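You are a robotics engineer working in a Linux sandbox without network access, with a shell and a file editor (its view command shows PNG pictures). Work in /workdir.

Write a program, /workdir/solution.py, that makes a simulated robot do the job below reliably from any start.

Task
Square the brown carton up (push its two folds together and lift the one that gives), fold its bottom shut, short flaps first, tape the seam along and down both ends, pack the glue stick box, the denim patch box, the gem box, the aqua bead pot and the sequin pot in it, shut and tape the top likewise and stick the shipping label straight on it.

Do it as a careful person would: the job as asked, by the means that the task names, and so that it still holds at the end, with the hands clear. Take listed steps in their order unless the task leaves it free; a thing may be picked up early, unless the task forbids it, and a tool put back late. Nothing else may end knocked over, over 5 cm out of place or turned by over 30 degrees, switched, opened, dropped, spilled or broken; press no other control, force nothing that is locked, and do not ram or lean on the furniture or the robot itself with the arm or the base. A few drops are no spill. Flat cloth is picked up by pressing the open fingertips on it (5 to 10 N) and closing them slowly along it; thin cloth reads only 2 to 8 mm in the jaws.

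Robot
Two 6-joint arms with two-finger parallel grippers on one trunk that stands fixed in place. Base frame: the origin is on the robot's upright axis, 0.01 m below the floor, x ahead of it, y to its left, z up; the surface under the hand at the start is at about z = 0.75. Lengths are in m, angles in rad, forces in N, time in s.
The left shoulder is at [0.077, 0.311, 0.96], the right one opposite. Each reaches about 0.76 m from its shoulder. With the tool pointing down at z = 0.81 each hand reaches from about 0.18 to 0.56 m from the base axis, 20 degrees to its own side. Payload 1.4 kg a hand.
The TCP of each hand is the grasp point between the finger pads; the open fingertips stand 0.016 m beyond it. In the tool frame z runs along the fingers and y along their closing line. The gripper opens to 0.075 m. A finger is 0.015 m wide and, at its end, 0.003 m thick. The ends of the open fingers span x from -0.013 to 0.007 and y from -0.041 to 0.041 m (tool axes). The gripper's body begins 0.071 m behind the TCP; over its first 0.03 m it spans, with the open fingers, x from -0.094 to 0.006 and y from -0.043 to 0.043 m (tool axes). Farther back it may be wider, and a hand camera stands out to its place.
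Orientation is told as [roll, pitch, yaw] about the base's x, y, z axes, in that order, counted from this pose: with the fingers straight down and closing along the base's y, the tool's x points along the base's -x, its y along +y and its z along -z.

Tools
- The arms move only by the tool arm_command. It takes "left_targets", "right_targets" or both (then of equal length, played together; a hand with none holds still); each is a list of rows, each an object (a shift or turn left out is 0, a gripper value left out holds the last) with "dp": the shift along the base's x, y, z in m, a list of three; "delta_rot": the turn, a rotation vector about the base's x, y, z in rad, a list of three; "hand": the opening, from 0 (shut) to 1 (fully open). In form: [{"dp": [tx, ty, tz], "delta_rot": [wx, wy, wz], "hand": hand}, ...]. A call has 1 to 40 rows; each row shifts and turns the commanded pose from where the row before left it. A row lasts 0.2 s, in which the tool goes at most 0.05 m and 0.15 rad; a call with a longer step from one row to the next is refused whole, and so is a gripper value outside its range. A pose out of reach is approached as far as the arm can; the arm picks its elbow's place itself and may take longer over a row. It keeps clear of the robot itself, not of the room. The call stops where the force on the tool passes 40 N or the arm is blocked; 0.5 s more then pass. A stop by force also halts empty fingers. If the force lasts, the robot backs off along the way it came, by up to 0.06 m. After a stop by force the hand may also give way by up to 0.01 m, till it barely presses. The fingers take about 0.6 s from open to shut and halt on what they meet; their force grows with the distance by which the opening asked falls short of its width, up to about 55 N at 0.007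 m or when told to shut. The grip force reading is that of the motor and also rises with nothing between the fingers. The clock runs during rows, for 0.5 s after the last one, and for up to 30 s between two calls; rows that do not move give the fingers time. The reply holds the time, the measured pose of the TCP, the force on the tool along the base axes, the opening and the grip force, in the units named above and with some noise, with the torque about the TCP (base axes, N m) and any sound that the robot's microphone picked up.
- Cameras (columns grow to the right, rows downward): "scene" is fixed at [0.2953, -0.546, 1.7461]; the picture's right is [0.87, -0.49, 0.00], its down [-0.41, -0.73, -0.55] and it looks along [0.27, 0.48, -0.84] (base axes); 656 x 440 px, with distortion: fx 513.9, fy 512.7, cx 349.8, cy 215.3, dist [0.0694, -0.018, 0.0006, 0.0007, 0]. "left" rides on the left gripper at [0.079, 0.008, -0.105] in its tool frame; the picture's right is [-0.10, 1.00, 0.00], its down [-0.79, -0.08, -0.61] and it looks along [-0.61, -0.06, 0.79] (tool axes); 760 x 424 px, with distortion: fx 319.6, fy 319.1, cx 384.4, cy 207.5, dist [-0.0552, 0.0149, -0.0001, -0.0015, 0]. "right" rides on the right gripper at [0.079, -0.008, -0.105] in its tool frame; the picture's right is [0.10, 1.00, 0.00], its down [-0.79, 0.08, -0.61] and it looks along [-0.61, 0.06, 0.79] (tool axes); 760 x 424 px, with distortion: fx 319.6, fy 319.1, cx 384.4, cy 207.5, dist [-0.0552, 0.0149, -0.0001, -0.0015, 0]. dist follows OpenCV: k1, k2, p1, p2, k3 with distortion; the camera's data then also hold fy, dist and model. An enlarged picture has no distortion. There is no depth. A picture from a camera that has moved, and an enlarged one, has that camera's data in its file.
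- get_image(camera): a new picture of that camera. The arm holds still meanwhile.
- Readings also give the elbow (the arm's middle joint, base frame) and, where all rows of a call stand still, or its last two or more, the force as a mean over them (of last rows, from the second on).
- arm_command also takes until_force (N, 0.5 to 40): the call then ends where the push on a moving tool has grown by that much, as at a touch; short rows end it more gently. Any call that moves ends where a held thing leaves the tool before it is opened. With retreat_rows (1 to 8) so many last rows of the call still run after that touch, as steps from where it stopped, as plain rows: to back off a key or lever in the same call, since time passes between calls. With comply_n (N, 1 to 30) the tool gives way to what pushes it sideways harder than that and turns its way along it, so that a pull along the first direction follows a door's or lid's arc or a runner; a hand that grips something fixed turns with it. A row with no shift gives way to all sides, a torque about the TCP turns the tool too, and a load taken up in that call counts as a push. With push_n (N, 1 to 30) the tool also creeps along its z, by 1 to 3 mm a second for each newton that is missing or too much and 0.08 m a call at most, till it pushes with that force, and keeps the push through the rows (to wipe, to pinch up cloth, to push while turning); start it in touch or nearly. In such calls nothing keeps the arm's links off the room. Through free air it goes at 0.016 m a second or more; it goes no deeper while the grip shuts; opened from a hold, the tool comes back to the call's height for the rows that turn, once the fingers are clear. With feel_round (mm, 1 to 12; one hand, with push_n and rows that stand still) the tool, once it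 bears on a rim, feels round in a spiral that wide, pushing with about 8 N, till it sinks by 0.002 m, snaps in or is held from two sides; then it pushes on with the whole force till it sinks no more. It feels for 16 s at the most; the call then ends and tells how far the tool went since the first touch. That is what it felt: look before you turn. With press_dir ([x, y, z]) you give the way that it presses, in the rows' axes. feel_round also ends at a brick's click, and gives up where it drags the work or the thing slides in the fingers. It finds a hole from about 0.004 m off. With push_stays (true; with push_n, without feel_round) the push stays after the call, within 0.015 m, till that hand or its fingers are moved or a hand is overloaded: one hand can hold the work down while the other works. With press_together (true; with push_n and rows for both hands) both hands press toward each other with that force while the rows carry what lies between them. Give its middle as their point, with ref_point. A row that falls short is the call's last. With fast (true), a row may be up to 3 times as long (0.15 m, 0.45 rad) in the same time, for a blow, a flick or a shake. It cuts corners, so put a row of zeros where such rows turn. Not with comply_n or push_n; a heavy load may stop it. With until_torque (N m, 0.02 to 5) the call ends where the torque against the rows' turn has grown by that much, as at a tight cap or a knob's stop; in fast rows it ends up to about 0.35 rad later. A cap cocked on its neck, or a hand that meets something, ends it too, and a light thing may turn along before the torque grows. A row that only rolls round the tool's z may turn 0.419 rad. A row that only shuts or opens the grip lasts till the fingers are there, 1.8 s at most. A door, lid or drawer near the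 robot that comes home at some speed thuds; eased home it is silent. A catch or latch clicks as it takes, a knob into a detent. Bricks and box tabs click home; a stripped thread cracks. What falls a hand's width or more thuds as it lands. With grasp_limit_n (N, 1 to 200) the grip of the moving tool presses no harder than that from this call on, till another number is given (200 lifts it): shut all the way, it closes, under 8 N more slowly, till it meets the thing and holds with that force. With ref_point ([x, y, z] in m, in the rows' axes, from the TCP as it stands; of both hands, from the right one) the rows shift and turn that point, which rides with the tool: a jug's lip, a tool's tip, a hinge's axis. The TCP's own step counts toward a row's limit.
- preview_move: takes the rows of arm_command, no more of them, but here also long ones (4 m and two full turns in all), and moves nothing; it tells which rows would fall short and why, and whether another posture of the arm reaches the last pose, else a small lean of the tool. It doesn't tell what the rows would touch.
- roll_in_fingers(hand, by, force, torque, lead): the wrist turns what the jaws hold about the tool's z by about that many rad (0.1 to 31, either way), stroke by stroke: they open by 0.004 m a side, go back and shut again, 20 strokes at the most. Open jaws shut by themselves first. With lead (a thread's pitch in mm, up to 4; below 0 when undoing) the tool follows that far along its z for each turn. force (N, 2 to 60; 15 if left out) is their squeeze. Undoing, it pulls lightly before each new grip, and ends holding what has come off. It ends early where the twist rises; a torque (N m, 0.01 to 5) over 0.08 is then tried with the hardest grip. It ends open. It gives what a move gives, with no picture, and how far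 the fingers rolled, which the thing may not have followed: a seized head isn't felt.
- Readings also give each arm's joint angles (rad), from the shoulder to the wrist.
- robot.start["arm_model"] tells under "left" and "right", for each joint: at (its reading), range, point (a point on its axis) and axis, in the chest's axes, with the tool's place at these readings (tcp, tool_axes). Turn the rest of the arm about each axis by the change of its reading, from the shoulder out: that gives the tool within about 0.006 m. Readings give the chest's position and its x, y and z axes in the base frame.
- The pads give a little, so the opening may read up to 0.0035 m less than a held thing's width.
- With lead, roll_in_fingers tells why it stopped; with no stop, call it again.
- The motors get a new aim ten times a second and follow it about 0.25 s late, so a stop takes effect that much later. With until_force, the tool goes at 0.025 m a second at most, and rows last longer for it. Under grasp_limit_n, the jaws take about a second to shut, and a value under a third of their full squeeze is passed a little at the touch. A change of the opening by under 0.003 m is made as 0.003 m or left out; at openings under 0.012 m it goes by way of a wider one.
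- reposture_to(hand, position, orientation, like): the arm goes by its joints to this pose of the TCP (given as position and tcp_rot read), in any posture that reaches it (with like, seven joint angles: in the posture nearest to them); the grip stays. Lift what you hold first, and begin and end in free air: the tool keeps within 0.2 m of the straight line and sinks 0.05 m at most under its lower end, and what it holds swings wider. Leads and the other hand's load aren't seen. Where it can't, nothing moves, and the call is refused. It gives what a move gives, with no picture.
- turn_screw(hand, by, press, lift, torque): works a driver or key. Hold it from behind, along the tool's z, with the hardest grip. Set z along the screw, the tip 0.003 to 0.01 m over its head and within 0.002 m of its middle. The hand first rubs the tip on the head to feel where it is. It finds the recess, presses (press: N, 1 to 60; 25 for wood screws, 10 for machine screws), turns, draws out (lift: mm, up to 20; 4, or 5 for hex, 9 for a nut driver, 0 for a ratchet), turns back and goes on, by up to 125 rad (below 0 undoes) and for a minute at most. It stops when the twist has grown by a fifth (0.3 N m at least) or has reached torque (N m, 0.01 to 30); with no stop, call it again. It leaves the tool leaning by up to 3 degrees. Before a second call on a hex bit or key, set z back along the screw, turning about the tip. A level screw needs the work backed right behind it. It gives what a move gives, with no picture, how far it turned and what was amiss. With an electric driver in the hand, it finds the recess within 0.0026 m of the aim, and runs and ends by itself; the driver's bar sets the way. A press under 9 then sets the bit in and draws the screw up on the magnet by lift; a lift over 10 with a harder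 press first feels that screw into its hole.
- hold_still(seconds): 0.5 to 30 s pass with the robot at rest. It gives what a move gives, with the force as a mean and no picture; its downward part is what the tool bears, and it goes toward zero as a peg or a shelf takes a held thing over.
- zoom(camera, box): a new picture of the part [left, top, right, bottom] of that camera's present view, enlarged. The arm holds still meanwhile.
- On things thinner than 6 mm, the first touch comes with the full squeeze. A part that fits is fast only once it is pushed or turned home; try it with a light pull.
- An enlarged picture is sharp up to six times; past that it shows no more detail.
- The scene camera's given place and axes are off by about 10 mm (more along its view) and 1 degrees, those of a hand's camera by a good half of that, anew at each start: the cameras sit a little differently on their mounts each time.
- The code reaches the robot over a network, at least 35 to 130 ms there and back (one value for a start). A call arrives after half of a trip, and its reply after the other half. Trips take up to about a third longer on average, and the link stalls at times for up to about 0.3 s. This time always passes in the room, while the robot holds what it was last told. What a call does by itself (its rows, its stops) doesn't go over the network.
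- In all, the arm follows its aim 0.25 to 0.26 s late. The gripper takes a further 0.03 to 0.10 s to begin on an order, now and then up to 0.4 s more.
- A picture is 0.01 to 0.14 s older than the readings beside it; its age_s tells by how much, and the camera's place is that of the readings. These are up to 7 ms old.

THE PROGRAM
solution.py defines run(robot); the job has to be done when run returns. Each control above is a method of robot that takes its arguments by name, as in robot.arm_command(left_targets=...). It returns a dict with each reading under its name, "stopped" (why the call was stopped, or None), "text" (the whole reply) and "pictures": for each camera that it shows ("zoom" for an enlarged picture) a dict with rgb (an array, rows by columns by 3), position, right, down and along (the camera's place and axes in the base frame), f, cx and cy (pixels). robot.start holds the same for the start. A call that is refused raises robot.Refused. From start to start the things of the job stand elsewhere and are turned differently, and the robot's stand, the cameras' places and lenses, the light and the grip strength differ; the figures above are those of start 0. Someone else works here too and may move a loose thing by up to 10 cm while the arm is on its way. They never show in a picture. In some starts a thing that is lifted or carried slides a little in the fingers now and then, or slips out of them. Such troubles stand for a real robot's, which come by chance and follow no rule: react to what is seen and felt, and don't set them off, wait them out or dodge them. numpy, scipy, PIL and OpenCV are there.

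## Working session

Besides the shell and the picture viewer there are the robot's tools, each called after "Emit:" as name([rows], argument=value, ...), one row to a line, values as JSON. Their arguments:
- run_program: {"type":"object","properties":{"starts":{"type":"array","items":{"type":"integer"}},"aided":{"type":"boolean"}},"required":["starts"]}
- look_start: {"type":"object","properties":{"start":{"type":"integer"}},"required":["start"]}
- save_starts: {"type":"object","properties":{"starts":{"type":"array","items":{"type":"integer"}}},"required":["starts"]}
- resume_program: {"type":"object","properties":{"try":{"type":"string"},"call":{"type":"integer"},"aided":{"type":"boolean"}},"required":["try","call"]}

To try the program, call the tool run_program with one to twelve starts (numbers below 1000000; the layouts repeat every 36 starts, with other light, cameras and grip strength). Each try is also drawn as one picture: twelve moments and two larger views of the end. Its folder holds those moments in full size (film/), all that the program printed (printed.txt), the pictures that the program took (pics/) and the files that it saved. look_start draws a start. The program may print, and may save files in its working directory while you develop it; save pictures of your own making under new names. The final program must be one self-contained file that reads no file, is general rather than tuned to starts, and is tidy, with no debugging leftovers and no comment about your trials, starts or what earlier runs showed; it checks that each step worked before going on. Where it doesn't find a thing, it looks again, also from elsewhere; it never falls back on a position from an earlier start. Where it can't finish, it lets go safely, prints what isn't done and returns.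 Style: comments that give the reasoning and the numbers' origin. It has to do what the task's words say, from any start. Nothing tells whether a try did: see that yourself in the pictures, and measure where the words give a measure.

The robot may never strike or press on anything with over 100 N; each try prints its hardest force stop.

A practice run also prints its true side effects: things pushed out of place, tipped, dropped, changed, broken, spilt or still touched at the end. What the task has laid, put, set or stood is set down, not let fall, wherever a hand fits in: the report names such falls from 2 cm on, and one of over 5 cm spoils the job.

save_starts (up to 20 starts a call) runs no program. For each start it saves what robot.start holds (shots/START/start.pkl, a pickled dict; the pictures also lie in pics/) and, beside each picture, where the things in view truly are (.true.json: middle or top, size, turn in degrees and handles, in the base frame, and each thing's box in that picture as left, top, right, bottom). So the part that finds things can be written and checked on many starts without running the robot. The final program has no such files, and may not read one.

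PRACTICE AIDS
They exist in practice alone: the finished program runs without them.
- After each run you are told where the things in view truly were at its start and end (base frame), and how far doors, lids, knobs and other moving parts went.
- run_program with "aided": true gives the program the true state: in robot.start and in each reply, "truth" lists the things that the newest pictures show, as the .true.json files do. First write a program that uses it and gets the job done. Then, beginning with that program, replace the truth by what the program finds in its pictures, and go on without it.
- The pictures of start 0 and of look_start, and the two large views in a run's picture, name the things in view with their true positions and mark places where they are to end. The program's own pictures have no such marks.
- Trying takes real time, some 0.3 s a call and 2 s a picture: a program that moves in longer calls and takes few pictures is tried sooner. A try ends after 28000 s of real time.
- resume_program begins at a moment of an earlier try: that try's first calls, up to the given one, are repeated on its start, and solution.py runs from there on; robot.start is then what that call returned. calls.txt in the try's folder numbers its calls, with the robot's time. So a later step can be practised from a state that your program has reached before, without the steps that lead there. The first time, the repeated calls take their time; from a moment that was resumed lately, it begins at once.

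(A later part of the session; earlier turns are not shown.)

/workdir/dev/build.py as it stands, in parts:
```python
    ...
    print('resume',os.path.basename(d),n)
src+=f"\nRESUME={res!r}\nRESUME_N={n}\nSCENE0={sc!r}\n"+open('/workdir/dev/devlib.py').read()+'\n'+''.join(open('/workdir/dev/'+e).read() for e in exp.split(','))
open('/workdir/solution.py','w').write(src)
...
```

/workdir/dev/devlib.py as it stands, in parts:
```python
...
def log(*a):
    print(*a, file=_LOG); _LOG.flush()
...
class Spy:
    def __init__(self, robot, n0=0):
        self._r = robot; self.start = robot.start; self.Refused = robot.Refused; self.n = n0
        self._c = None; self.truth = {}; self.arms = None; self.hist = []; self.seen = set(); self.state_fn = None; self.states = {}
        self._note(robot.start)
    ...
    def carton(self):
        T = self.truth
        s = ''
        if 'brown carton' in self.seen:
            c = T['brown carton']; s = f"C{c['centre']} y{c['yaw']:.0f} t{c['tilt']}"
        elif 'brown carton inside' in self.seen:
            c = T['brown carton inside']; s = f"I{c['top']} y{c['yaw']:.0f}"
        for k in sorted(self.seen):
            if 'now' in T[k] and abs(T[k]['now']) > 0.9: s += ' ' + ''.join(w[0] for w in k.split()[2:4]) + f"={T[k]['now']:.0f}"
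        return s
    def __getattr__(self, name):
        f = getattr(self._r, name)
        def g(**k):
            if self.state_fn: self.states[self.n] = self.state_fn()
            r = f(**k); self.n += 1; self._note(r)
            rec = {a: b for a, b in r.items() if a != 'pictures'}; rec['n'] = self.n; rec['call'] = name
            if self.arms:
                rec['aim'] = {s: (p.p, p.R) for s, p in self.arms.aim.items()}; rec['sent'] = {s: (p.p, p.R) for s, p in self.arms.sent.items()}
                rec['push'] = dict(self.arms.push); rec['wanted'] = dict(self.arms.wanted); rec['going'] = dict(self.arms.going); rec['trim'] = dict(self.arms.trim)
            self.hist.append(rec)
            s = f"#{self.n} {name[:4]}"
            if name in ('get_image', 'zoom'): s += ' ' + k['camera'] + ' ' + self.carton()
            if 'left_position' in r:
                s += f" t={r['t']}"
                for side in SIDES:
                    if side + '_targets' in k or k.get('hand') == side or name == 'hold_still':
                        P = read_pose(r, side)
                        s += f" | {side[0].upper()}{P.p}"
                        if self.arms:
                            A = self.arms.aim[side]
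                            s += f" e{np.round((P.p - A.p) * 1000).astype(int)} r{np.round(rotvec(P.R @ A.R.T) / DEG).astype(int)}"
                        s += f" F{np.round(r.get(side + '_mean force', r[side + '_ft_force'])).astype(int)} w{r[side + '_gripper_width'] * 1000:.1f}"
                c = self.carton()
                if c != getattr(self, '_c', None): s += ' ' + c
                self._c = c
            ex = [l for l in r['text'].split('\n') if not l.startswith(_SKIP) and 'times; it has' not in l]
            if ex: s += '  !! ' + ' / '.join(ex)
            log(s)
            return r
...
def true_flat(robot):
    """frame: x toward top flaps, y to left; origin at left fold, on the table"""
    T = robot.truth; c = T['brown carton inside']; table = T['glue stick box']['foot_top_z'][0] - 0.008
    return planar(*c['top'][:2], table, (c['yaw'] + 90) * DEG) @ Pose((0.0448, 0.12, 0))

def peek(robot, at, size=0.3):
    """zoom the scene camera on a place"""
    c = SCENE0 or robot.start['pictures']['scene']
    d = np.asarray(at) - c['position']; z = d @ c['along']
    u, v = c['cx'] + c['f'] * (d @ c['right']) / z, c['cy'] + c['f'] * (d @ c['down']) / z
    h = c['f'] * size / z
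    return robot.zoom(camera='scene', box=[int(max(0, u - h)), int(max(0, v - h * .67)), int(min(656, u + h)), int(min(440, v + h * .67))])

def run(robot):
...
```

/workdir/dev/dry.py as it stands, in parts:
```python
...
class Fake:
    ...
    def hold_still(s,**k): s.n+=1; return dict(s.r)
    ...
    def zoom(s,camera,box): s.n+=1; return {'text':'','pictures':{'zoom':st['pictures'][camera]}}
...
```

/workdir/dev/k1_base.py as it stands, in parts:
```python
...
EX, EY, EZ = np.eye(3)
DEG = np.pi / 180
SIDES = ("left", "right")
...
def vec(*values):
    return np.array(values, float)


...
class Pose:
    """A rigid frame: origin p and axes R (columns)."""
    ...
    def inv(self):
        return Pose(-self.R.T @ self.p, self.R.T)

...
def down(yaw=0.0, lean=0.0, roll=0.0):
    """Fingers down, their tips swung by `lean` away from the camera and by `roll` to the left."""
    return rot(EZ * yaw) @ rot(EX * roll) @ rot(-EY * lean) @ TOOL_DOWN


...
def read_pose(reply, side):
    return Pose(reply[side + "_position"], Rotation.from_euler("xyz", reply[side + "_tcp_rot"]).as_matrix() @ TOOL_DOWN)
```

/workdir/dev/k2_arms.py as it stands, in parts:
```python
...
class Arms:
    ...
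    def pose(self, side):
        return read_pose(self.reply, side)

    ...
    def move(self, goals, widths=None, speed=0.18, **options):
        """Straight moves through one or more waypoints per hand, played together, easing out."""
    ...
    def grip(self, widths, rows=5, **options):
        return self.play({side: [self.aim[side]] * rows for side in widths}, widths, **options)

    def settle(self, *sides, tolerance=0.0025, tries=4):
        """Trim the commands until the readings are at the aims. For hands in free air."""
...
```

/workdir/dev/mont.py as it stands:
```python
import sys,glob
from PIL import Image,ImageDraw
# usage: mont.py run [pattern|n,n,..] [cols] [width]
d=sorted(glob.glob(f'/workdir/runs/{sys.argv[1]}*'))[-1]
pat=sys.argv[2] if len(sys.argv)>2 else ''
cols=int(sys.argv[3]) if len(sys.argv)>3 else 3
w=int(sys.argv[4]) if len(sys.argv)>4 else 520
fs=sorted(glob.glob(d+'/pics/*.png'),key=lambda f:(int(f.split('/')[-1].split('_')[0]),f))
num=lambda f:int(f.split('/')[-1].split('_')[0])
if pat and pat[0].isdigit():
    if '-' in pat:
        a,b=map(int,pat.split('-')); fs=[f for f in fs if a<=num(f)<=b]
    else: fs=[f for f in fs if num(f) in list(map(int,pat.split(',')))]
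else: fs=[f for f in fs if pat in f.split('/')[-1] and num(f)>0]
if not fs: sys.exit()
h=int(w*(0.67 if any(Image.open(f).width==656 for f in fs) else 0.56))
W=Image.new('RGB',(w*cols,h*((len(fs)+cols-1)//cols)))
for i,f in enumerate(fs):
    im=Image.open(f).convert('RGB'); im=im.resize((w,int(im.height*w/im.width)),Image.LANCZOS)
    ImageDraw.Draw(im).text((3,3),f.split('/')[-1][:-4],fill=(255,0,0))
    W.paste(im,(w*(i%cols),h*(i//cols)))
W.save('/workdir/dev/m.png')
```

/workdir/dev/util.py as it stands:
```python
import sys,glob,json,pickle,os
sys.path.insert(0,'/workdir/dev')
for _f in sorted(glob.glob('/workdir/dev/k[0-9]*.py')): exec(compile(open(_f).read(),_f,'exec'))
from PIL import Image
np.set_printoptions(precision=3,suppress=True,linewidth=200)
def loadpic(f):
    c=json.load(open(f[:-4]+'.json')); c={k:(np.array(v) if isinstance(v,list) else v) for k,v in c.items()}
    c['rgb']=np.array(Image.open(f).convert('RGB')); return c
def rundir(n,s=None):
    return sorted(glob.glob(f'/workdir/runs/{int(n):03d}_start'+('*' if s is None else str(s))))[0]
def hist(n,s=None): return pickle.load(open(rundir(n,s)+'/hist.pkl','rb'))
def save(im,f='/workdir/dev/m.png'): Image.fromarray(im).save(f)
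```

Emit:
run_program(starts=[24], aided=true)

```text
start 24: the program ran to its end; ended at 57 s after 28 calls; force stops 0; side effects: order carton back bottom is still touched; picture: runs/015_start24/film.png
truly, at the start (base frame, m): brown carton middle [0.485, 0.009, 0.733], turned -106.0 degrees; glue stick box middle [0.389, 0.277, 0.751], turned 83.0 degrees; brown carton inside top [0.442, 0.021, 0.82], turned -106.0 degrees; denim patch box middle [0.468, 0.267, 0.75], turned 83.0 degrees; gem box middle [0.549, 0.257, 0.752], turned 83.0 degrees; aqua bead pot middle [0.621, 0.203, 0.758], turned 83.0 degrees; sequin pot middle [0.632, 0.292, 0.758], turned 83.0 degrees; shipping label middle [0.694, -0.367, 0.806], turned -90.0 degrees; brown carton back bottom flap middle [0.349, -0.129, 0.743], turned to 0.0 degrees (shut 90.0, open 0.0); brown carton front bottom flap middle [0.395, 0.035, 0.733], turned to 0.0 degrees (shut 90.0, open 0.0); brown carton left bottom flap middle [0.408, 0.067, 0.74], turned to 0.0 degrees (shut 90.0, open 0.0); brown carton back wall middle [0.44, -0.154, 0.743], turned to 178.0 degrees (shut 90.0, open 0.0); brown carton left wall middle [0.495, 0.043, 0.74], turned to 2.0 degrees (shut 90.0, open 0.0); brown carton back top flap middle [0.53, -0.18, 0.743], turned to 0.0 degrees (shut 90.0, open 0.0); brown carton front top flap middle [0.576, -0.016, 0.733], turned to 0.0 degrees (shut 90.0, open 0.0); brown carton left top flap middle [0.581, 0.019, 0.74], turned to 0.0 degrees (shut 90.0, open 0.0)
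truly, at the end (base frame, m): brown carton middle [0.503, 0.017, 0.738], turned -89.0 degrees; glue stick box middle [0.389, 0.277, 0.751], turned 83.0 degrees; brown carton inside top [0.454, 0.019, 0.823], turned -89.0 degrees; denim patch box middle [0.468, 0.267, 0.75], turned 83.0 degrees; gem box middle [0.549, 0.257, 0.752], turned 83.0 degrees; aqua bead pot middle [0.621, 0.203, 0.758], turned 83.0 degrees; sequin pot middle [0.632, 0.292, 0.758], turned 83.0 degrees; shipping label middle [0.694, -0.367, 0.806], turned -90.0 degrees; brown carton front bottom flap middle [0.409, 0.016, 0.736], turned to 2.4 degrees (shut 90.0, open 0.0); brown carton back bottom flap middle [0.411, -0.153, 0.746], turned to 1.8 degrees (shut 90.0, open 0.0); brown carton left bottom flap middle [0.412, 0.052, 0.742], turned to -1.9 degrees (shut 90.0, open 0.0); brown carton back wall middle [0.504, -0.152, 0.751], turned to 178.0 degrees (shut 90.0, open 0.0); brown carton left wall middle [0.502, 0.053, 0.744], turned to 2.0 degrees (shut 90.0, open 0.0); brown carton right wall middle [0.505, -0.188, 0.745], turned to 2.0 degrees (shut 90.0, open 0.0); brown carton right top flap middle [0.595, -0.186, 0.749], turned to 0.0 degrees (shut 90.0, open 0.0); brown carton back top flap middle [0.598, -0.151, 0.755], turned to 0.1 degrees (shut 90.0, open 0.0)
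truly, parts that move: brown carton back bottom flap turns from 90 (shut) to 0 (open) degrees: 0 at the start, -20.8 to 1.8 on the way, 1.8 at the end; brown carton front bottom flap turns from 90 (shut) to 0 (open) degrees: 0 at the start, 0 to 2.4 on the way, 2.4 at the end; brown carton left bottom flap turns from 90 (shut) to 0 (open) degrees: 0 at the start, -1.9 to 0 on the way, -1.9 at the end; brown carton back wall turns from 90 (shut) to 0 (open) degrees: 178 at the start, 178 to 178 on the way, 178 at the end; brown carton left wall turns from 90 (shut) to 0 (open) degrees: 2 at the start, 2 to 2 on the way, 2 at the end; brown carton back top flap turns from 90 (shut) to 0 (open) degrees: 0 at the start, 0 to 0.1 on the way, 0.1 at the end; brown carton front top flap turns from 90 (shut) to 0 (open) degrees: 0 at the start, 0 to 0 on the way, 0 at the end; brown carton left top flap turns from 90 (shut) to 0 (open) degrees: 0 at the start, 0 to 0 on the way, 0 at the end
```

```bash
cd /workdir && dev/L
```

```text
runs/015_start24
#1 arm_ t=4.0 | L[0.463 0.022 0.788] e[1 1 3] r[0 0 0] F[-8  5  4] w0.0 | R[ 0.274 -0.099  0.771] e[-3 -2 -2] r[0 1 0] F[-1  0  4] w0.0 C[0.485, 0.009, 0.733] y-106 t0 bw=178 lw=2
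#2 arm_ t=5.1 | L[0.459 0.023 0.766] e[-3  2 11] r[0 0 0] F[2 0 3] w0.0 | R[ 0.278 -0.101  0.761] e[-9 -1 19] r[0 0 0] F[-2  0  4] w0.0  !! right hand out of reach, approached as far as the arm can: row 2 (row 2: the arm would meet the robot's body; short by 0.01 m and 0.0 rad)
#3 arm_ t=6.1 | L[0.456 0.025 0.758] e[-4  2 -8] r[1 1 0] F[-1  1 15] w0.0 | R[ 0.278 -0.101  0.761] e[0 0 0] r[0 0 0] F[-2 -2  3] w0.0
#4 arm_ t=7.7 | R[ 0.3   -0.11   0.746] e[-8 -4  3] r[-3  1  2] F[-13  -2  14] w0.0 C[0.486, 0.009, 0.733] y-105 t0 bw=178 lw=2
#6 arm_ t=9.5 | R[ 0.312 -0.116  0.756] e[ -6  -7 -13] r[-2  2  0] F[-4  4 -7] w0.0 C[0.491, 0.009, 0.733] y-103 t0 bb=-5 bw=178 lw=2
#7 arm_ t=11.2 | R[ 0.321 -0.122  0.777] e[-10 -10 -19] r[-2  4  0] F[ -2   1 -10] w0.0 C[0.494, 0.008, 0.733] y-101 t0 bb=-16 bw=178 lw=2
#8 arm_ t=12.8 | R[ 0.343 -0.137  0.793] e[-17 -17 -24] r[-3  5  0] F[-4 -2 -9] w0.0 C[0.503, 0.005, 0.736] y-97 t2 bb=-21 bw=178 lw=2
#10 arm_ t=15.0 | R[ 0.276 -0.106  0.816] e[-1 -9 -6] r[-2  1  1] F[ 2 -1 -4] w0.0 C[0.502, 0.007, 0.733] y-94 t0 bb=-4 bw=178 lw=2
#11 hold t=18.6 | L[0.466 0.019 0.757] e[ 6 -4 -9] r[-1 -2 -1] F[ 1  0 13] w0.0 | R[ 0.275 -0.106  0.817] e[-2 -9 -6] r[-2  1  0] F[ 1 -2 -5] w0.0
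#13 arm_ t=25.0 | L[ 0.345 -0.059  0.769] e[-5 -6 -6] r[ 0  1 -1] F[-4 10  3] w0.0 | R[ 0.477 -0.319  0.767] e[ 0 -5 -3] r[-2  0  1] F[ 0 -1  3] w0.0 C[0.485, 0.022, 0.733] y-90 t0 bb=-4 bw=178 lw=2
#14 arm_ t=26.4 | L[ 0.368 -0.066  0.761] e[ -3 -11   6] r[ 0  0 -1] F[-8  9  8] w0.0 | R[ 0.477 -0.315  0.742] e[ 0 -5  2] r[-1  0  1] F[-5 -2  8] w0.0 C[0.502, 0.017, 0.733] y-89 t0 bw=178 lw=2
#15 arm_ t=27.7 | L[ 0.365 -0.066  0.758] e[ -5 -11   9] r[ 0  0 -1] F[-4  0 20] w0.0 C[0.502, 0.017, 0.734] y-89 t1 bw=178 lw=2
z1 [-0.125 -0.201  0.013]
#17 arm_ t=29.4 | R[ 0.471 -0.302  0.743] e[ 13 -17   2] r[-2 -3  0] F[  5 -11   0] w0.0
#18 arm_ t=30.9 | R[ 0.458 -0.285  0.759] e[-1 -5 -9] r[-1  1  1] F[ 6 -5 -5] w0.0 C[0.502, 0.017, 0.738] y-89 t3 bb=2 bw=178 fb=2 lb=-2 lw=2 rb=-1
#19 arm_ t=32.3 | R[ 0.459 -0.273  0.799] e[ -1  -4 -10] r[-1  1  1] F[ 8 -5 -4] w0.0
#21 arm_ t=34.1 | R[ 0.462 -0.24   0.846] e[ 0 -4 -8] r[-1  1  1] F[ 8 -4 -4] w0.0
#22 arm_ t=36.0 | R[ 0.468 -0.183  0.884] e[ 2 -5 -7] r[-1  0  1] F[ 9 -3 -2] w0.0
#23 arm_ t=37.6 | R[ 0.468 -0.127  0.891] e[ -2  -4 -10] r[-1  1  1] F[ 3 -1 -4] w0.0
#25 arm_ t=40.4 | R[ 0.484 -0.252  0.937] e[ 3 -8 -3] r[-2  0  1] F[-9  6 -1] w0.0
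#27 hold t=46.2 | L[ 0.365 -0.066  0.758] e[ -5 -10   9] r[ 0  0 -1] F[-4  1 19] w0.0 | R[ 0.483 -0.252  0.937] e[ 2 -8 -3] r[-2  0  1] F[-10   5  -1] w0.0
#28 hold t=56.8 | L[ 0.365 -0.066  0.758] e[ -5 -10   9] r[ 0  0 -1] F[-4  0 19] w0.0 | R[ 0.483 -0.252  0.937] e[ 2 -8 -3] r[-2  0  1] F[-10   5  -1] w0.0 C[0.503, 0.017, 0.738] y-89 t3 bb=2 bw=178 fb=2 lb=-2 lw=2 rb=-1
real time 67
```

View /workdir/dev/m.png

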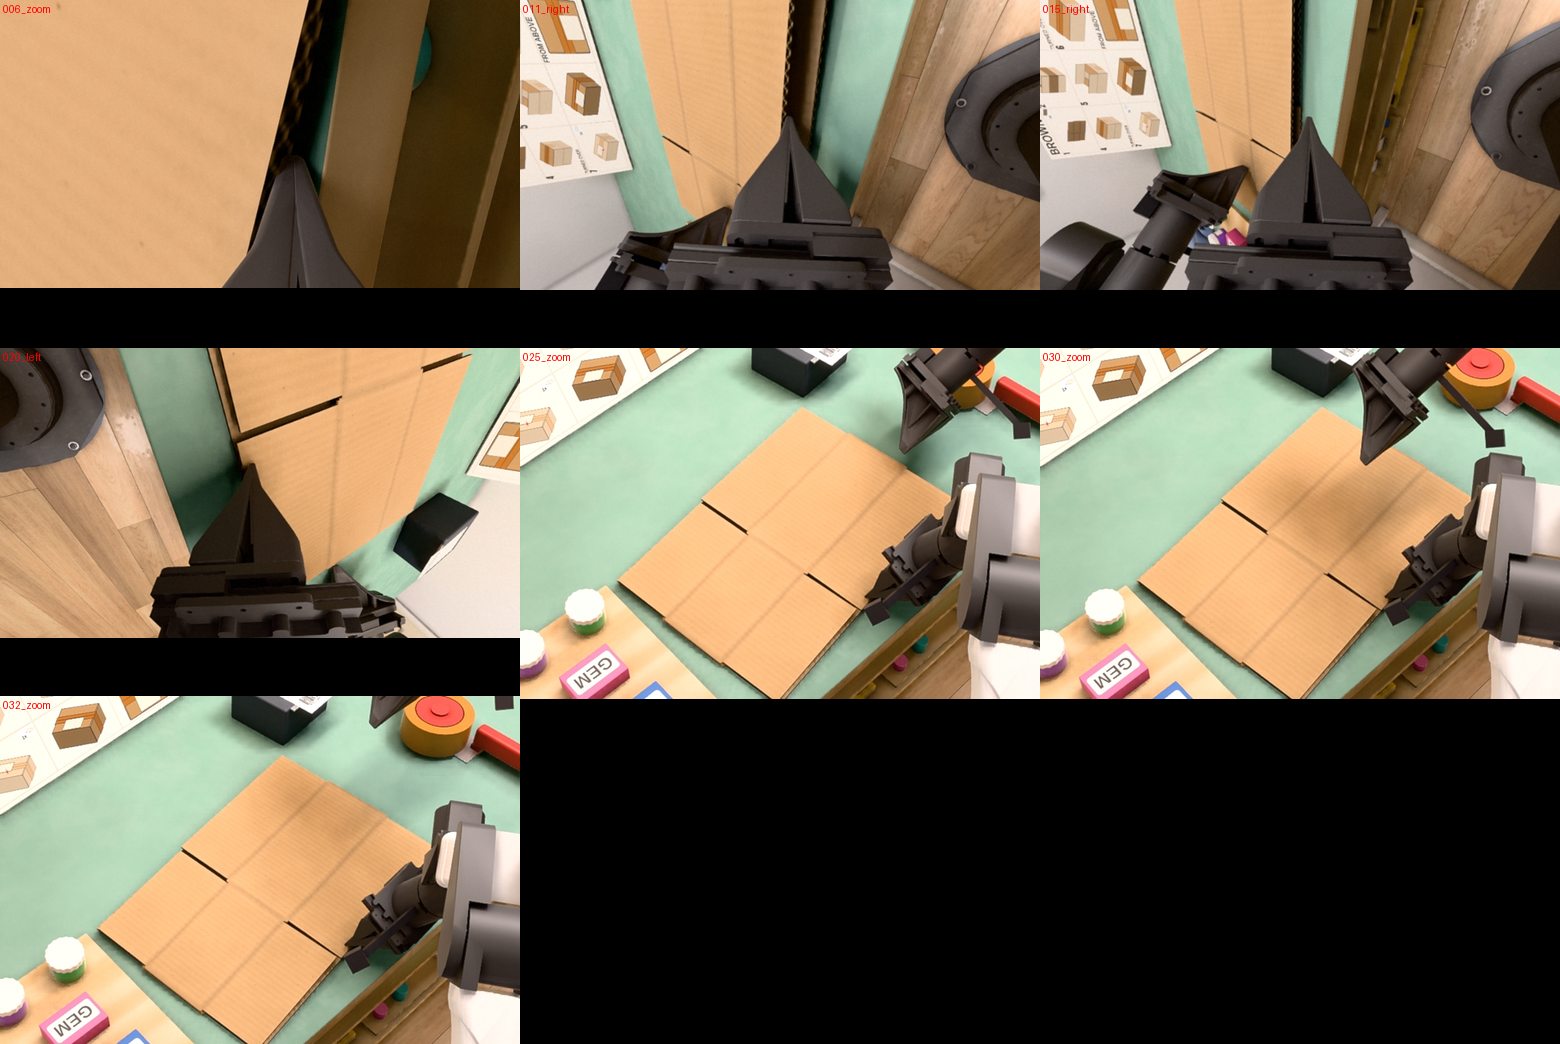

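```bash
cd /workdir && ls runs/012_start23 && python3 - <<'EOF'
exec(open('dev/util.py').read())
for n in (6,7,8,9,10,11,12):
    try: H=hist(n)
    except Exception as e: print(n,e); continue
    H=[h for h in H if 'left_position' in h]
    print('run',n)
    best=sorted(H,key=lambda h:-abs(h['left_ft_force'][1]-h['right_ft_force'][1]))[:2]
    tz=None
    for h in H:
        for t in h.get('truth') or []:
            if t['name']=='glue stick box': tz=t['foot_top_z'][0]-.008
    for h in best:
        s=''
        for sd in SIDES:
            P=read_pose(h,sd); s+=f" {sd[0]} tipz={(P@(0.001,0,0.016))[2]-(tz or 0):.4f} z={P.R[:,2]} x={P.R[:,0]} F={h[sd+'_ft_force']}"
        print(h['n'],s)
EOF
```

```text
calls.txt
film
film.png
hist.pkl
log.txt
pics
printed.txt
solution.py
states.pkl
run 6
34  l tipz=0.1850 z=[-0.017 -0.04  -0.999] x=[-1.    -0.007  0.017] F=[6.1, 2.5, 2.1] r tipz=0.0206 z=[ 0.     0.002 -1.   ] x=[-1.     0.021  0.   ] F=[4.7, -5.4, 1.5]
40  l tipz=0.1850 z=[-0.017 -0.04  -0.999] x=[-1.    -0.007  0.017] F=[7.7, 3.3, 2.1] r tipz=0.0047 z=[ 0.017 -0.017 -1.   ] x=[-1.     0.019 -0.017] F=[2.0, -3.0, 5.5]
run 7
79  l tipz=0.1871 z=[ 0.651  0.658 -0.379] x=[-0.574  0.099 -0.813] F=[-7.7, 8.8, -1.2] r tipz=0.2603 z=[ 0.582  0.467 -0.666] x=[-0.641 -0.241 -0.729] F=[4.4, -3.5, 2.3]
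42  l tipz=0.2448 z=[ 0.345  0.28  -0.896] x=[-0.778  0.619 -0.106] F=[-7.9, 9.2, -5.5] r tipz=0.1600 z=[ 0.468  0.253 -0.847] x=[-0.871  0.296 -0.392] F=[-14.5, -0.9, -3.4]
run 8
27  l tipz=-0.0015 z=[ 0.43  -0.351 -0.832] x=[-0.899 -0.248 -0.36 ] F=[-4.9, 17.2, 14.4] r tipz=0.2118 z=[ 0.8    0.49  -0.346] x=[-0.593  0.561 -0.578] F=[3.5, -23.8, 14.2]
26  l tipz=-0.0014 z=[ 0.429 -0.359 -0.829] x=[-0.9   -0.248 -0.358] F=[-5.6, 16.1, 13.2] r tipz=0.1861 z=[ 0.713  0.45  -0.538] x=[-0.701  0.462 -0.543] F=[2.6, -21.8, 11.6]
run 9
8  l tipz=0.0019 z=[ 0.291  0.21  -0.933] x=[-0.957  0.056 -0.286] F=[-4.4, 23.1, 18.6] r tipz=0.0047 z=[ 0.305 -0.131 -0.943] x=[-0.95   0.028 -0.311] F=[-6.2, -20.4, 15.2]
10  l tipz=0.0019 z=[ 0.291  0.21  -0.933] x=[-0.957  0.054 -0.286] F=[-4.4, 22.0, 19.0] r tipz=0.0320 z=[ 0.302 -0.132 -0.944] x=[-0.949  0.053 -0.311] F=[0.4, -21.2, -5.0]
run 10
13  l tipz=0.8315 z=[ 0.007  0.002 -1.   ] x=[-1.    -0.003 -0.007] F=[-9.8, 3.5, -0.5] r tipz=0.8803 z=[ 0.001  0.797 -0.603] x=[ 0.013 -0.603 -0.797] F=[-1.7, -0.9, -0.4]
1  l tipz=0.8267 z=[ 0.014 -0.016 -1.   ] x=[-1.     0.001 -0.014] F=[-10.7, 3.2, 0.4] r tipz=0.8790 z=[ 0.012  0.793 -0.61 ] x=[ 0.01  -0.61  -0.793] F=[-8.0, -0.3, -0.8]
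run 11
17  l tipz=0.0118 z=[ 0.479 -0.15  -0.865] x=[ 0.258  0.966 -0.025] F=[-6.8, 6.0, 15.0] r tipz=0.0012 z=[ 0.517  0.619 -0.591] x=[-0.829  0.533 -0.168] F=[-5.2, -17.3, 6.2]
20  l tipz=0.0155 z=[ 0.508 -0.125 -0.853] x=[0.244 0.97  0.003] F=[-8.7, 5.2, 17.4] r tipz=0.0454 z=[ 0.519  0.541 -0.661] x=[-0.827  0.513 -0.23 ] F=[5.5, -10.1, -9.1]
run 12
37  l tipz=0.1018 z=[ 0.196  0.016 -0.981] x=[-0.981  0.003 -0.196] F=[-6.9, 7.3, -0.3] r tipz=0.1228 z=[ 0.556 -0.007 -0.831] x=[-0.831  0.    -0.556] F=[-12.5, -4.8, -1.2]
39  l tipz=0.1018 z=[ 0.196  0.016 -0.981] x=[-0.981  0.003 -0.196] F=[-6.6, 7.4, -0.3] r tipz=0.1233 z=[ 0.555 -0.008 -0.832] x=[-0.832 -0.002 -0.555] F=[-11.1, -4.4, -1.1]
```

```bash
cd /workdir && for r in 008_start28 009_start27 010_start0; do echo == $r; sed -n '/^def experiment/,$p' runs/$r/solution.py | cut -c1-170; done; grep -v -E 'zoom|get_' runs/010_start0/log.txt | cut -c1-200 | head -20
```

```text
== 008_start28
def experiment(robot, A):
    L,R=SIDES
    T=robot.truth
    c=T['brown carton']; table=c['foot_top_z'][0]
    # gripper views
    A.move({R:Pose((0.42,-0.12,0.86),down(0.0,0.0)),L:Pose((0.42,0.14,0.86),down(-1.57,0.75))}); A.settle(L,R)
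    robot.get_image(camera=L)
    A.move({R:Pose((0.42,-0.12,0.86),down(1.57,0.0))}); A.settle(R)
    robot.get_image(camera=L)
    A.grip({R:0})
    robot.get_image(camera=L)
    A.move({R:Pose((0.42,-0.2,0.86),down(0.0,0.0)),L:Pose((0.42,0.2,0.86),down())},{L:0})
    # frame: x toward top flaps, y to left; origin at left fold
    C=planar(*c['centre'][:2],table,(c['yaw']+90)*DEG)@Pose((0,0.12,0))
    def tip(p,Rm): return C@Pose(p,Rm)@Pose((0.003,0,-0.016))
    RL=down(0,0.3,-0.6); RR=down(0,0.3,0.3)
    A.move({L:tip((0,0.02,0.03),RL),R:tip((0,-0.43,0.03),RR)}); A.settle(L,R)
    A.move({L:tip((0,0.02,-0.006),RL),R:tip((0,-0.43,-0.006),RR)},speed=0.05)
    peek(robot,C@(0,-0.2,0.05),0.35)
    A.move({L:tip((0,-0.01,-0.006),RL),R:tip((0,-0.39,0.0),RR)},speed=0.05)
    for a in (10,25,45,70,90,110,125):
        t=a*DEG; r=0.15
        A.move({R:tip((0,-0.24-r*np.cos(t),r*np.sin(t)),down(0,0.3,0.3+0.3*t)),L:tip((0,-0.01,-0.006),RL)},speed=0.08)
        if a in(25,90,125): peek(robot,C@(0,-0.2,0.05),0.35)
    A.move({R:tip((0,-0.36,0.2),down(0,0.3,0.6)),L:tip((0,0.06,0.03),RL)},speed=0.08)
    peek(robot,C@(0,-0.2,0.05),0.35)
    robot.hold_still(seconds=5);robot.hold_still(seconds=10)
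== 009_start27
def experiment(robot, A):
    L,R=SIDES
    C=true_flat(robot)
    def tip(p,Rm): return C@Pose(p,Rm)@Pose((0.003,0,-0.016))
    A.move({L:tip((-0.14,0.0,0.02),down(-0.1,0.5)),R:tip((-0.14,-0.40,0.02),down(-0.1,0.5))})
    robot.zoom(camera=L,box=[290,110,470,210]);robot.zoom(camera=R,box=[290,110,470,210]);robot.get_image(camera=L)
    for rl,rr in ((0,0),(-0.3,-0.15),(0.15,0.15)):
        C=true_flat(robot)
        RL=down(0,0.3,rl); RR=down(0,0.3,rr)
        A.move({L:tip((0,0.02,0.06),RL),R:tip((0,-0.43,0.06),RR)},{L:0,R:0})
        A.move({L:tip((0,0.02,-0.003),RL),R:tip((0,-0.43,-0.003),RR)},speed=0.08)
        A.move({L:tip((0,-0.05,-0.003),RL),R:tip((0,-0.36,0.0),RR)},speed=0.08)
        A.move({L:tip((0,-0.1,-0.003),RL).turned(-EX*0.2),R:tip((0,-0.31,0.0),RR).turned(EX*0.2)},speed=0.08)
        peek(robot,C@(0,-0.2,0.05),0.35)
        A.move({R:tip((0,-0.31,0.04),RR).turned(EX*0.2)},speed=0.03)
        A.move({R:tip((0,-0.31,0.0),RR).turned(EX*0.2)},speed=0.08)
        A.move({L:tip((0,0.02,0.003),RL),R:tip((0,-0.43,0.003),RR)},speed=0.08)
== 010_start0
def experiment(robot, A):
    L,R=SIDES
    A.move({L:Pose((0.42,0.20,0.84),down(0.0,0.0)),R:Pose((0.42,-0.14,0.89),down(1.57,0.92))}); A.settle(L,R)
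    b=[260,135,510,275]
    robot.zoom(camera=R,box=b)
    A.move({L:Pose((0.42,0.20,0.84),down(1.57,0.0))}); A.settle(L)
    robot.zoom(camera=R,box=b)
    A.grip({L:0})
    robot.zoom(camera=R,box=b)
    A.move({L:Pose((0.42,0.20,0.84),down(0,0.0))}); A.settle(L)
    robot.zoom(camera=R,box=[310,135,450,215])
    A.move({R:Pose((0.42,-0.24,1.08),down(1.57,1.2))})
    robot.zoom(camera=R,box=[140,0,620,270])
    A.move({L:Pose((0.42,0.20,0.84),down(0,0.0,-1.0))}); A.settle(L)
    robot.zoom(camera=R,box=[140,0,620,270])
#1 arm_ t=4.0 | L[0.423 0.197 0.843] e[ 3 -3  3] r[-1 -1  0] F[-11   3   0] w75.0 | R[ 0.424 -0.141  0.889] e[ 4 -1 -1] r[ 0 -1  0] F[-8  0 -1] w75.0 
#2 arm_ t=5.0 | L[0.423 0.198 0.841] e[ 3 -2  1] r[ 0 -1  0] F[-6  2  1] w75.0 | R[ 0.423 -0.139  0.891] e[3 1 1] r[ 0 -1  1] F[-6  0  0] w75.0
#3 arm_ t=5.9 | L[0.423 0.199 0.841] e[ 3 -1  1] r[ 0 -1  0] F[-2  2  2] w75.0 | R[ 0.422 -0.139  0.891] e[2 1 1] r[ 0 -1  0] F[-2 -1  0] w75.0
#4 arm_ t=6.9 | L[0.423 0.2   0.84 ] e[3 0 0] r[ 0 -1  0] F[0 0 2] w75.0
#5 arm_ t=7.8 | L[0.419 0.2   0.84 ] e[-1  0  0] r[0 0 0] F[-1  1  2] w75.0
#7 arm_ t=11.3 | L[0.412 0.203 0.831] e[-8  3 -9] r[1 2 0] F[ 9 -1 -3] w75.0
#8 arm_ t=12.2 | L[0.419 0.201 0.837] e[-1  1 -3] r[0 1 0] F[ 0  0 -5] w75.0
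#9 arm_ t=13.2 | L[0.421 0.2   0.841] e[2 0 1] r[0 0 1] F[ 4 -1 -3] w75.0
#11 arm_ t=15.2 | L[0.422 0.201 0.841] e[2 1 1] r[0 0 1] F[ 2  0 -3] w0.0
#13 arm_ t=18.8 | L[0.42  0.201 0.848] e[0 1 8] r[0 0 0] F[-10   4   0] w0.0
#14 arm_ t=19.8 | L[0.419 0.2   0.843] e[-1  0  3] r[ 0  0 -1] F[-4  2  2] w0.0
#15 arm_ t=20.7 | L[0.42  0.2   0.842] e[0 0 2] r[0 0 0] F[-3  0  3] w0.0
Traceback (most recent call last):
  File "solution.py", line 354, in run
    experiment(spy, arms)
    ~~~~~~~~~~^^^^^^^^^^^
  File "solution.py", line 371, in experiment
    A.move({R:Pose((0.42,-0.24,1.08),down(1.57,1.2))})
    ~~~~~~^^^^^^^^^^^^^^^^^^^^^^^^^^^^^^^^^^^^^^^^^^^^
  File "solution.py", line 245, in move
```

```bash
cd /workdir && python3 - <<'EOF'
import re
s=open('dev/devlib.py').read()
old=s[s.index("        for k in sorted(self.seen):"):s.index("        return s\n    def __getattr__")]
new='''        wall = None
        for k in sorted(self.seen):
            if 'now' in T[k]:
                if k.endswith('wall'): wall = 180 - T[k]['now'] if 'back' in k else T[k]['now']
                elif abs(T[k]['now']) > 2.9: s += ' ' + ''.join(w[0] for w in k.split()[2:4]) + f"={T[k]['now']:.0f}"
        if wall is not None: s += f' W={wall:.1f}'; self.wall = wall
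'''
s=s.replace(old,new).replace("self._c = None;","self._c = None; self.wall = 2;")
open('dev/devlib.py','w').write(s)
EOF
cat > dev/e1.py <<'EOF'
def experiment(robot, A):
    L,R=SIDES
    def tip(p,Rm): return C@Pose(p,Rm)@Pose((-0.001,0,-0.016))
    def at(s): return C.inv()@(A.pose(s)@(0.001,0,0.016))
    RL=down(0,0,-0.7); RR=down(0,0,0.8)
    for h in (0.008,0.011,0.005):
        C=true_flat(robot)
        A.move({L:tip((0,0.012,0.03),RL),R:tip((0,-0.425,0.03),RR)},{L:0,R:0})
        A.move({L:tip((0,0.01,0.0),RL),R:tip((0,-0.42,h),RR)},speed=0.08,push={L:-EZ*3})
        A.settle(R,tolerance=0.0015)
        A.move({L:tip((0,-0.005,0.0),RL),R:tip((0,-0.418,h),RR)},speed=0.05,push={L:C.R@vec(0,-4,-3),R:C.R@vec(0,1,0)})
        log(at(L),at(R))
        robot.zoom(camera=L,box=[280,110,480,222]);robot.zoom(camera=R,box=[280,110,480,222])
        for F in (15,28):
            A.grip({L:0,R:0},rows=5,push={L:C.R@vec(0,-F,-3),R:C.R@vec(0,F,0)})
            log(at(L),at(R))
        A.move({R:tip((0,-0.415,0.04),RR)},speed=0.03)
        peek(robot,C@(0,-0.2,0.05),0.35)
        log('wall',robot.wall)
        if robot.wall>8: break
        A.move({R:tip((0,-0.418,h),RR)},speed=0.05)
        A.move({L:tip((0,0.012,0.003),RL),R:tip((0,-0.425,h),RR)},speed=0.02,push={L:0*EZ,R:0*EZ})
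    else: return
    for a,F in ((45,10),(70,5),(90,3)):
        t=a*DEG; r=0.168
        A.move({R:tip((0,-0.245-r*np.cos(t),r*np.sin(t)),RR),L:A.aim[L]},speed=0.05,push={L:C.R@vec(0,-F,-3),R:C.R@vec(0,F,0)})
    peek(robot,C@(0,-0.2,0.05),0.35)
    A.move({R:tip((0,-0.43,0.2),RR),L:A.aim[L]},speed=0.08,push={L:0*EZ,R:0*EZ})
    peek(robot,C@(0,-0.2,0.05),0.35)
    robot.hold_still(seconds=5)
    peek(robot,C@(0,-0.2,0.05),0.35)
EOF
dev/B e1.py 24; python3 dev/dry.py 3;python3 dev/dry.py 27; sed -i "s/ | grep -v -E '^#\[0-9\]+ (zoom|get_)'//" dev/L; python3 - <<'EOF'
s=open('/workdir/dev/devlib.py').read()
s=s.replace("""            if name in ('get_image', 'zoom'): s += ' ' + k['camera'] + ' ' + self.carton()
""","""            if name in ('get_image', 'zoom'):
                c = self.carton()
                if c == self._c or not c: return r
                s += ' ' + k['camera'] + ' ' + c; self._c = c
""")
open('/workdir/dev/devlib.py','w').write(s)
EOF
cat > dev/L <<'EOF'
#!/bin/bash
# show logs of newest run(s) + montage of the last (or S=start)
cd /workdir; n=$(ls runs | tail -1 | cut -c1-3); for d in $(ls -d runs/${n}_start${S:-*}); do echo $d; cut -c1-${W:-330} $d/log.txt | grep -E "${G:-.}" | tail -${N:-60}; done; python3 dev/mont.py $(basename $d) "${1:-}" ${2:-3} ${3:-520}
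EOF
```

```text
 "solution.py", line 256, in move
    return self.play(paths, widths, **options)
           ~~~~~~~~~^^^^^^^^^^^^^^^^^^^^^^^^^^
  File "solution.py", line 221, in play
    goal = {side: self._lead(side, path[min(i, len(path) - 1)], pushes[side][i]) for side, path in paths.items()}
                  ~~~~~~~~~~^^^^^^^^^^^^^^^^^^^^^^^^^^^^^^^^^^^^^^^^^^^^^^^^^^^^
  File "solution.py", line 198, in _lead
    raise Failed(f"the {side} hand can't reach {np.round(goal.p, 3)}, joints {np.round(q, 2)}")
Failed: the left hand can't reach [0.521 0.15  0.776], joints [ 0.11  1.54  0.24  1.5   0.89 -0.21]

dry calls 0 worst margin (9,)
dry calls 45 worst margin (np.float64(0.071), 42, 'right', array([ 0.336, -0.332,  0.862]))
dry calls 45 worst margin (np.float64(0.212), 12, 'right', array([ 0.371, -0.259,  0.847]))
```

Emit:
run_program(starts=[24], aided=true)

```text
start 24: the program ran to its end; ended at 0 s after 0 calls; force stops 0; side effects: none; picture: runs/016_start24/film.png
truly, at the start (base frame, m): brown carton middle [0.485, 0.009, 0.733], turned -106.0 degrees; glue stick box middle [0.389, 0.277, 0.751], turned 83.0 degrees; brown carton inside top [0.442, 0.021, 0.82], turned -106.0 degrees; denim patch box middle [0.468, 0.267, 0.75], turned 83.0 degrees; gem box middle [0.549, 0.257, 0.752], turned 83.0 degrees; aqua bead pot middle [0.621, 0.203, 0.758], turned 83.0 degrees; sequin pot middle [0.632, 0.292, 0.758], turned 83.0 degrees; shipping label middle [0.694, -0.367, 0.806], turned -90.0 degrees; brown carton back bottom flap middle [0.349, -0.129, 0.743], turned to 0.0 degrees (shut 90.0, open 0.0); brown carton front bottom flap middle [0.395, 0.035, 0.733], turned to 0.0 degrees (shut 90.0, open 0.0); brown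 carton left bottom flap middle [0.408, 0.067, 0.74], turned to 0.0 degrees (shut 90.0, open 0.0); brown carton back wall middle [0.44, -0.154, 0.743], turned to 178.0 degrees (shut 90.0, open 0.0); brown carton left wall middle [0.495, 0.043, 0.74], turned to 2.0 degrees (shut 90.0, open 0.0); brown carton back top flap middle [0.53, -0.18, 0.743], turned to 0.0 degrees (shut 90.0, open 0.0); brown carton front top flap middle [0.576, -0.016, 0.733], turned to 0.0 degrees (shut 90.0, open 0.0); brown carton left top flap middle [0.581, 0.019, 0.74], turned to 0.0 degrees (shut 90.0, open 0.0)
truly, at the end (base frame, m): brown carton middle [0.485, 0.009, 0.733], turned -106.0 degrees; glue stick box middle [0.389, 0.277, 0.751], turned 83.0 degrees; brown carton inside top [0.442, 0.021, 0.82], turned -106.0 degrees; denim patch box middle [0.468, 0.267, 0.75], turned 83.0 degrees; gem box middle [0.549, 0.257, 0.752], turned 83.0 degrees; aqua bead pot middle [0.621, 0.203, 0.758], turned 83.0 degrees; sequin pot middle [0.632, 0.292, 0.758], turned 83.0 degrees; shipping label middle [0.694, -0.367, 0.806], turned -90.0 degrees; brown carton back bottom flap middle [0.349, -0.129, 0.743], turned to 0.0 degrees (shut 90.0, open 0.0); brown carton front bottom flap middle [0.395, 0.035, 0.733], turned to 0.0 degrees (shut 90.0, open 0.0); brown carton left bottom flap middle [0.408, 0.067, 0.74], turned to 0.0 degrees (shut 90.0, open 0.0); brown carton back wall middle [0.44, -0.154, 0.743], turned to 178.0 degrees (shut 90.0, open 0.0); brown carton left wall middle [0.495, 0.043, 0.74], turned to 2.0 degrees (shut 90.0, open 0.0); brown carton back top flap middle [0.53, -0.18, 0.743], turned to 0.0 degrees (shut 90.0, open 0.0); brown carton front top flap middle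 [0.576, -0.016, 0.733], turned to 0.0 degrees (shut 90.0, open 0.0); brown carton left top flap middle [0.581, 0.019, 0.74], turned to 0.0 degrees (shut 90.0, open 0.0)
truly, parts that move: brown carton back bottom flap turns from 90 (shut) to 0 (open) degrees: 0 at the start, 0 to 0 on the way, 0 at the end; brown carton front bottom flap turns from 90 (shut) to 0 (open) degrees: 0 at the start, 0 to 0 on the way, 0 at the end; brown carton left bottom flap turns from 90 (shut) to 0 (open) degrees: 0 at the start, 0 to 0 on the way, 0 at the end; brown carton back wall turns from 90 (shut) to 0 (open) degrees: 178 at the start, 178 to 178 on the way, 178 at the end; brown carton left wall turns from 90 (shut) to 0 (open) degrees: 2 at the start, 2 to 2 on the way, 2 at the end; brown carton back top flap turns from 90 (shut) to 0 (open) degrees: 0 at the start, 0 to 0 on the way, 0 at the end; brown carton front top flap turns from 90 (shut) to 0 (open) degrees: 0 at the start, 0 to 0 on the way, 0 at the end; brown carton left top flap turns from 90 (shut) to 0 (open) degrees: 0 at the start, 0 to 0 on the way, 0 at the end
py", line 256, in move
    return self.play(paths, widths, **options)
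           ~~~~~~~~~^^^^^^^^^^^^^^^^^^^^^^^^^^
  File "solution.py", line 221, in play
    goal = {side: self._lead(side, path[min(i, len(path) - 1)], pushes[side][i]) for side, path in paths.items()}
                  ~~~~~~~~~~^^^^^^^^^^^^^^^^^^^^^^^^^^^^^^^^^^^^^^^^^^^^^^^^^^^^
  File "solution.py", line 198, in _lead
    raise Failed(f"the {side} hand can't reach {np.round(goal.p, 3)}, joints {np.round(q, 2)}")
<run_path>.Failed: the left hand can't reach [0.521 0.15  0.776], joints [ 0.11  1.54  0.24  1.5   0.89 -0.21]
```

```bash
cd /workdir && dev/L "" 3 420
```

```text
runs/016_start24
Traceback (most recent call last):
  File "solution.py", line 371, in run
    experiment(spy, arms)
    ~~~~~~~~~~^^^^^^^^^^^
  File "solution.py", line 384, in experiment
    A.move({L:tip((0,0.012,0.03),RL),R:tip((0,-0.425,0.03),RR)},{L:0,R:0})
    ~~~~~~^^^^^^^^^^^^^^^^^^^^^^^^^^^^^^^^^^^^^^^^^^^^^^^^^^^^^^^^^^^^^^^^
  File "solution.py", line 256, in move
    return self.play(paths, widths, **options)
           ~~~~~~~~~^^^^^^^^^^^^^^^^^^^^^^^^^^
  File "solution.py", line 221, in play
    goal = {side: self._lead(side, path[min(i, len(path) - 1)], pushes[side][i]) for side, path in paths.items()}
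                  ~~~~~~~~~~^^^^^^^^^^^^^^^^^^^^^^^^^^^^^^^^^^^^^^^^^^^^^^^^^^^^
  File "solution.py", line 198, in _lead
    raise Failed(f"the {side} hand can't reach {np.round(goal.p, 3)}, joints {np.round(q, 2)}")
<run_path>.Failed: the left hand can't reach [0.521 0.15  0.776], joints [ 0.11  1.54  0.24  1.5   0.89 -0.21]
real time 0
```

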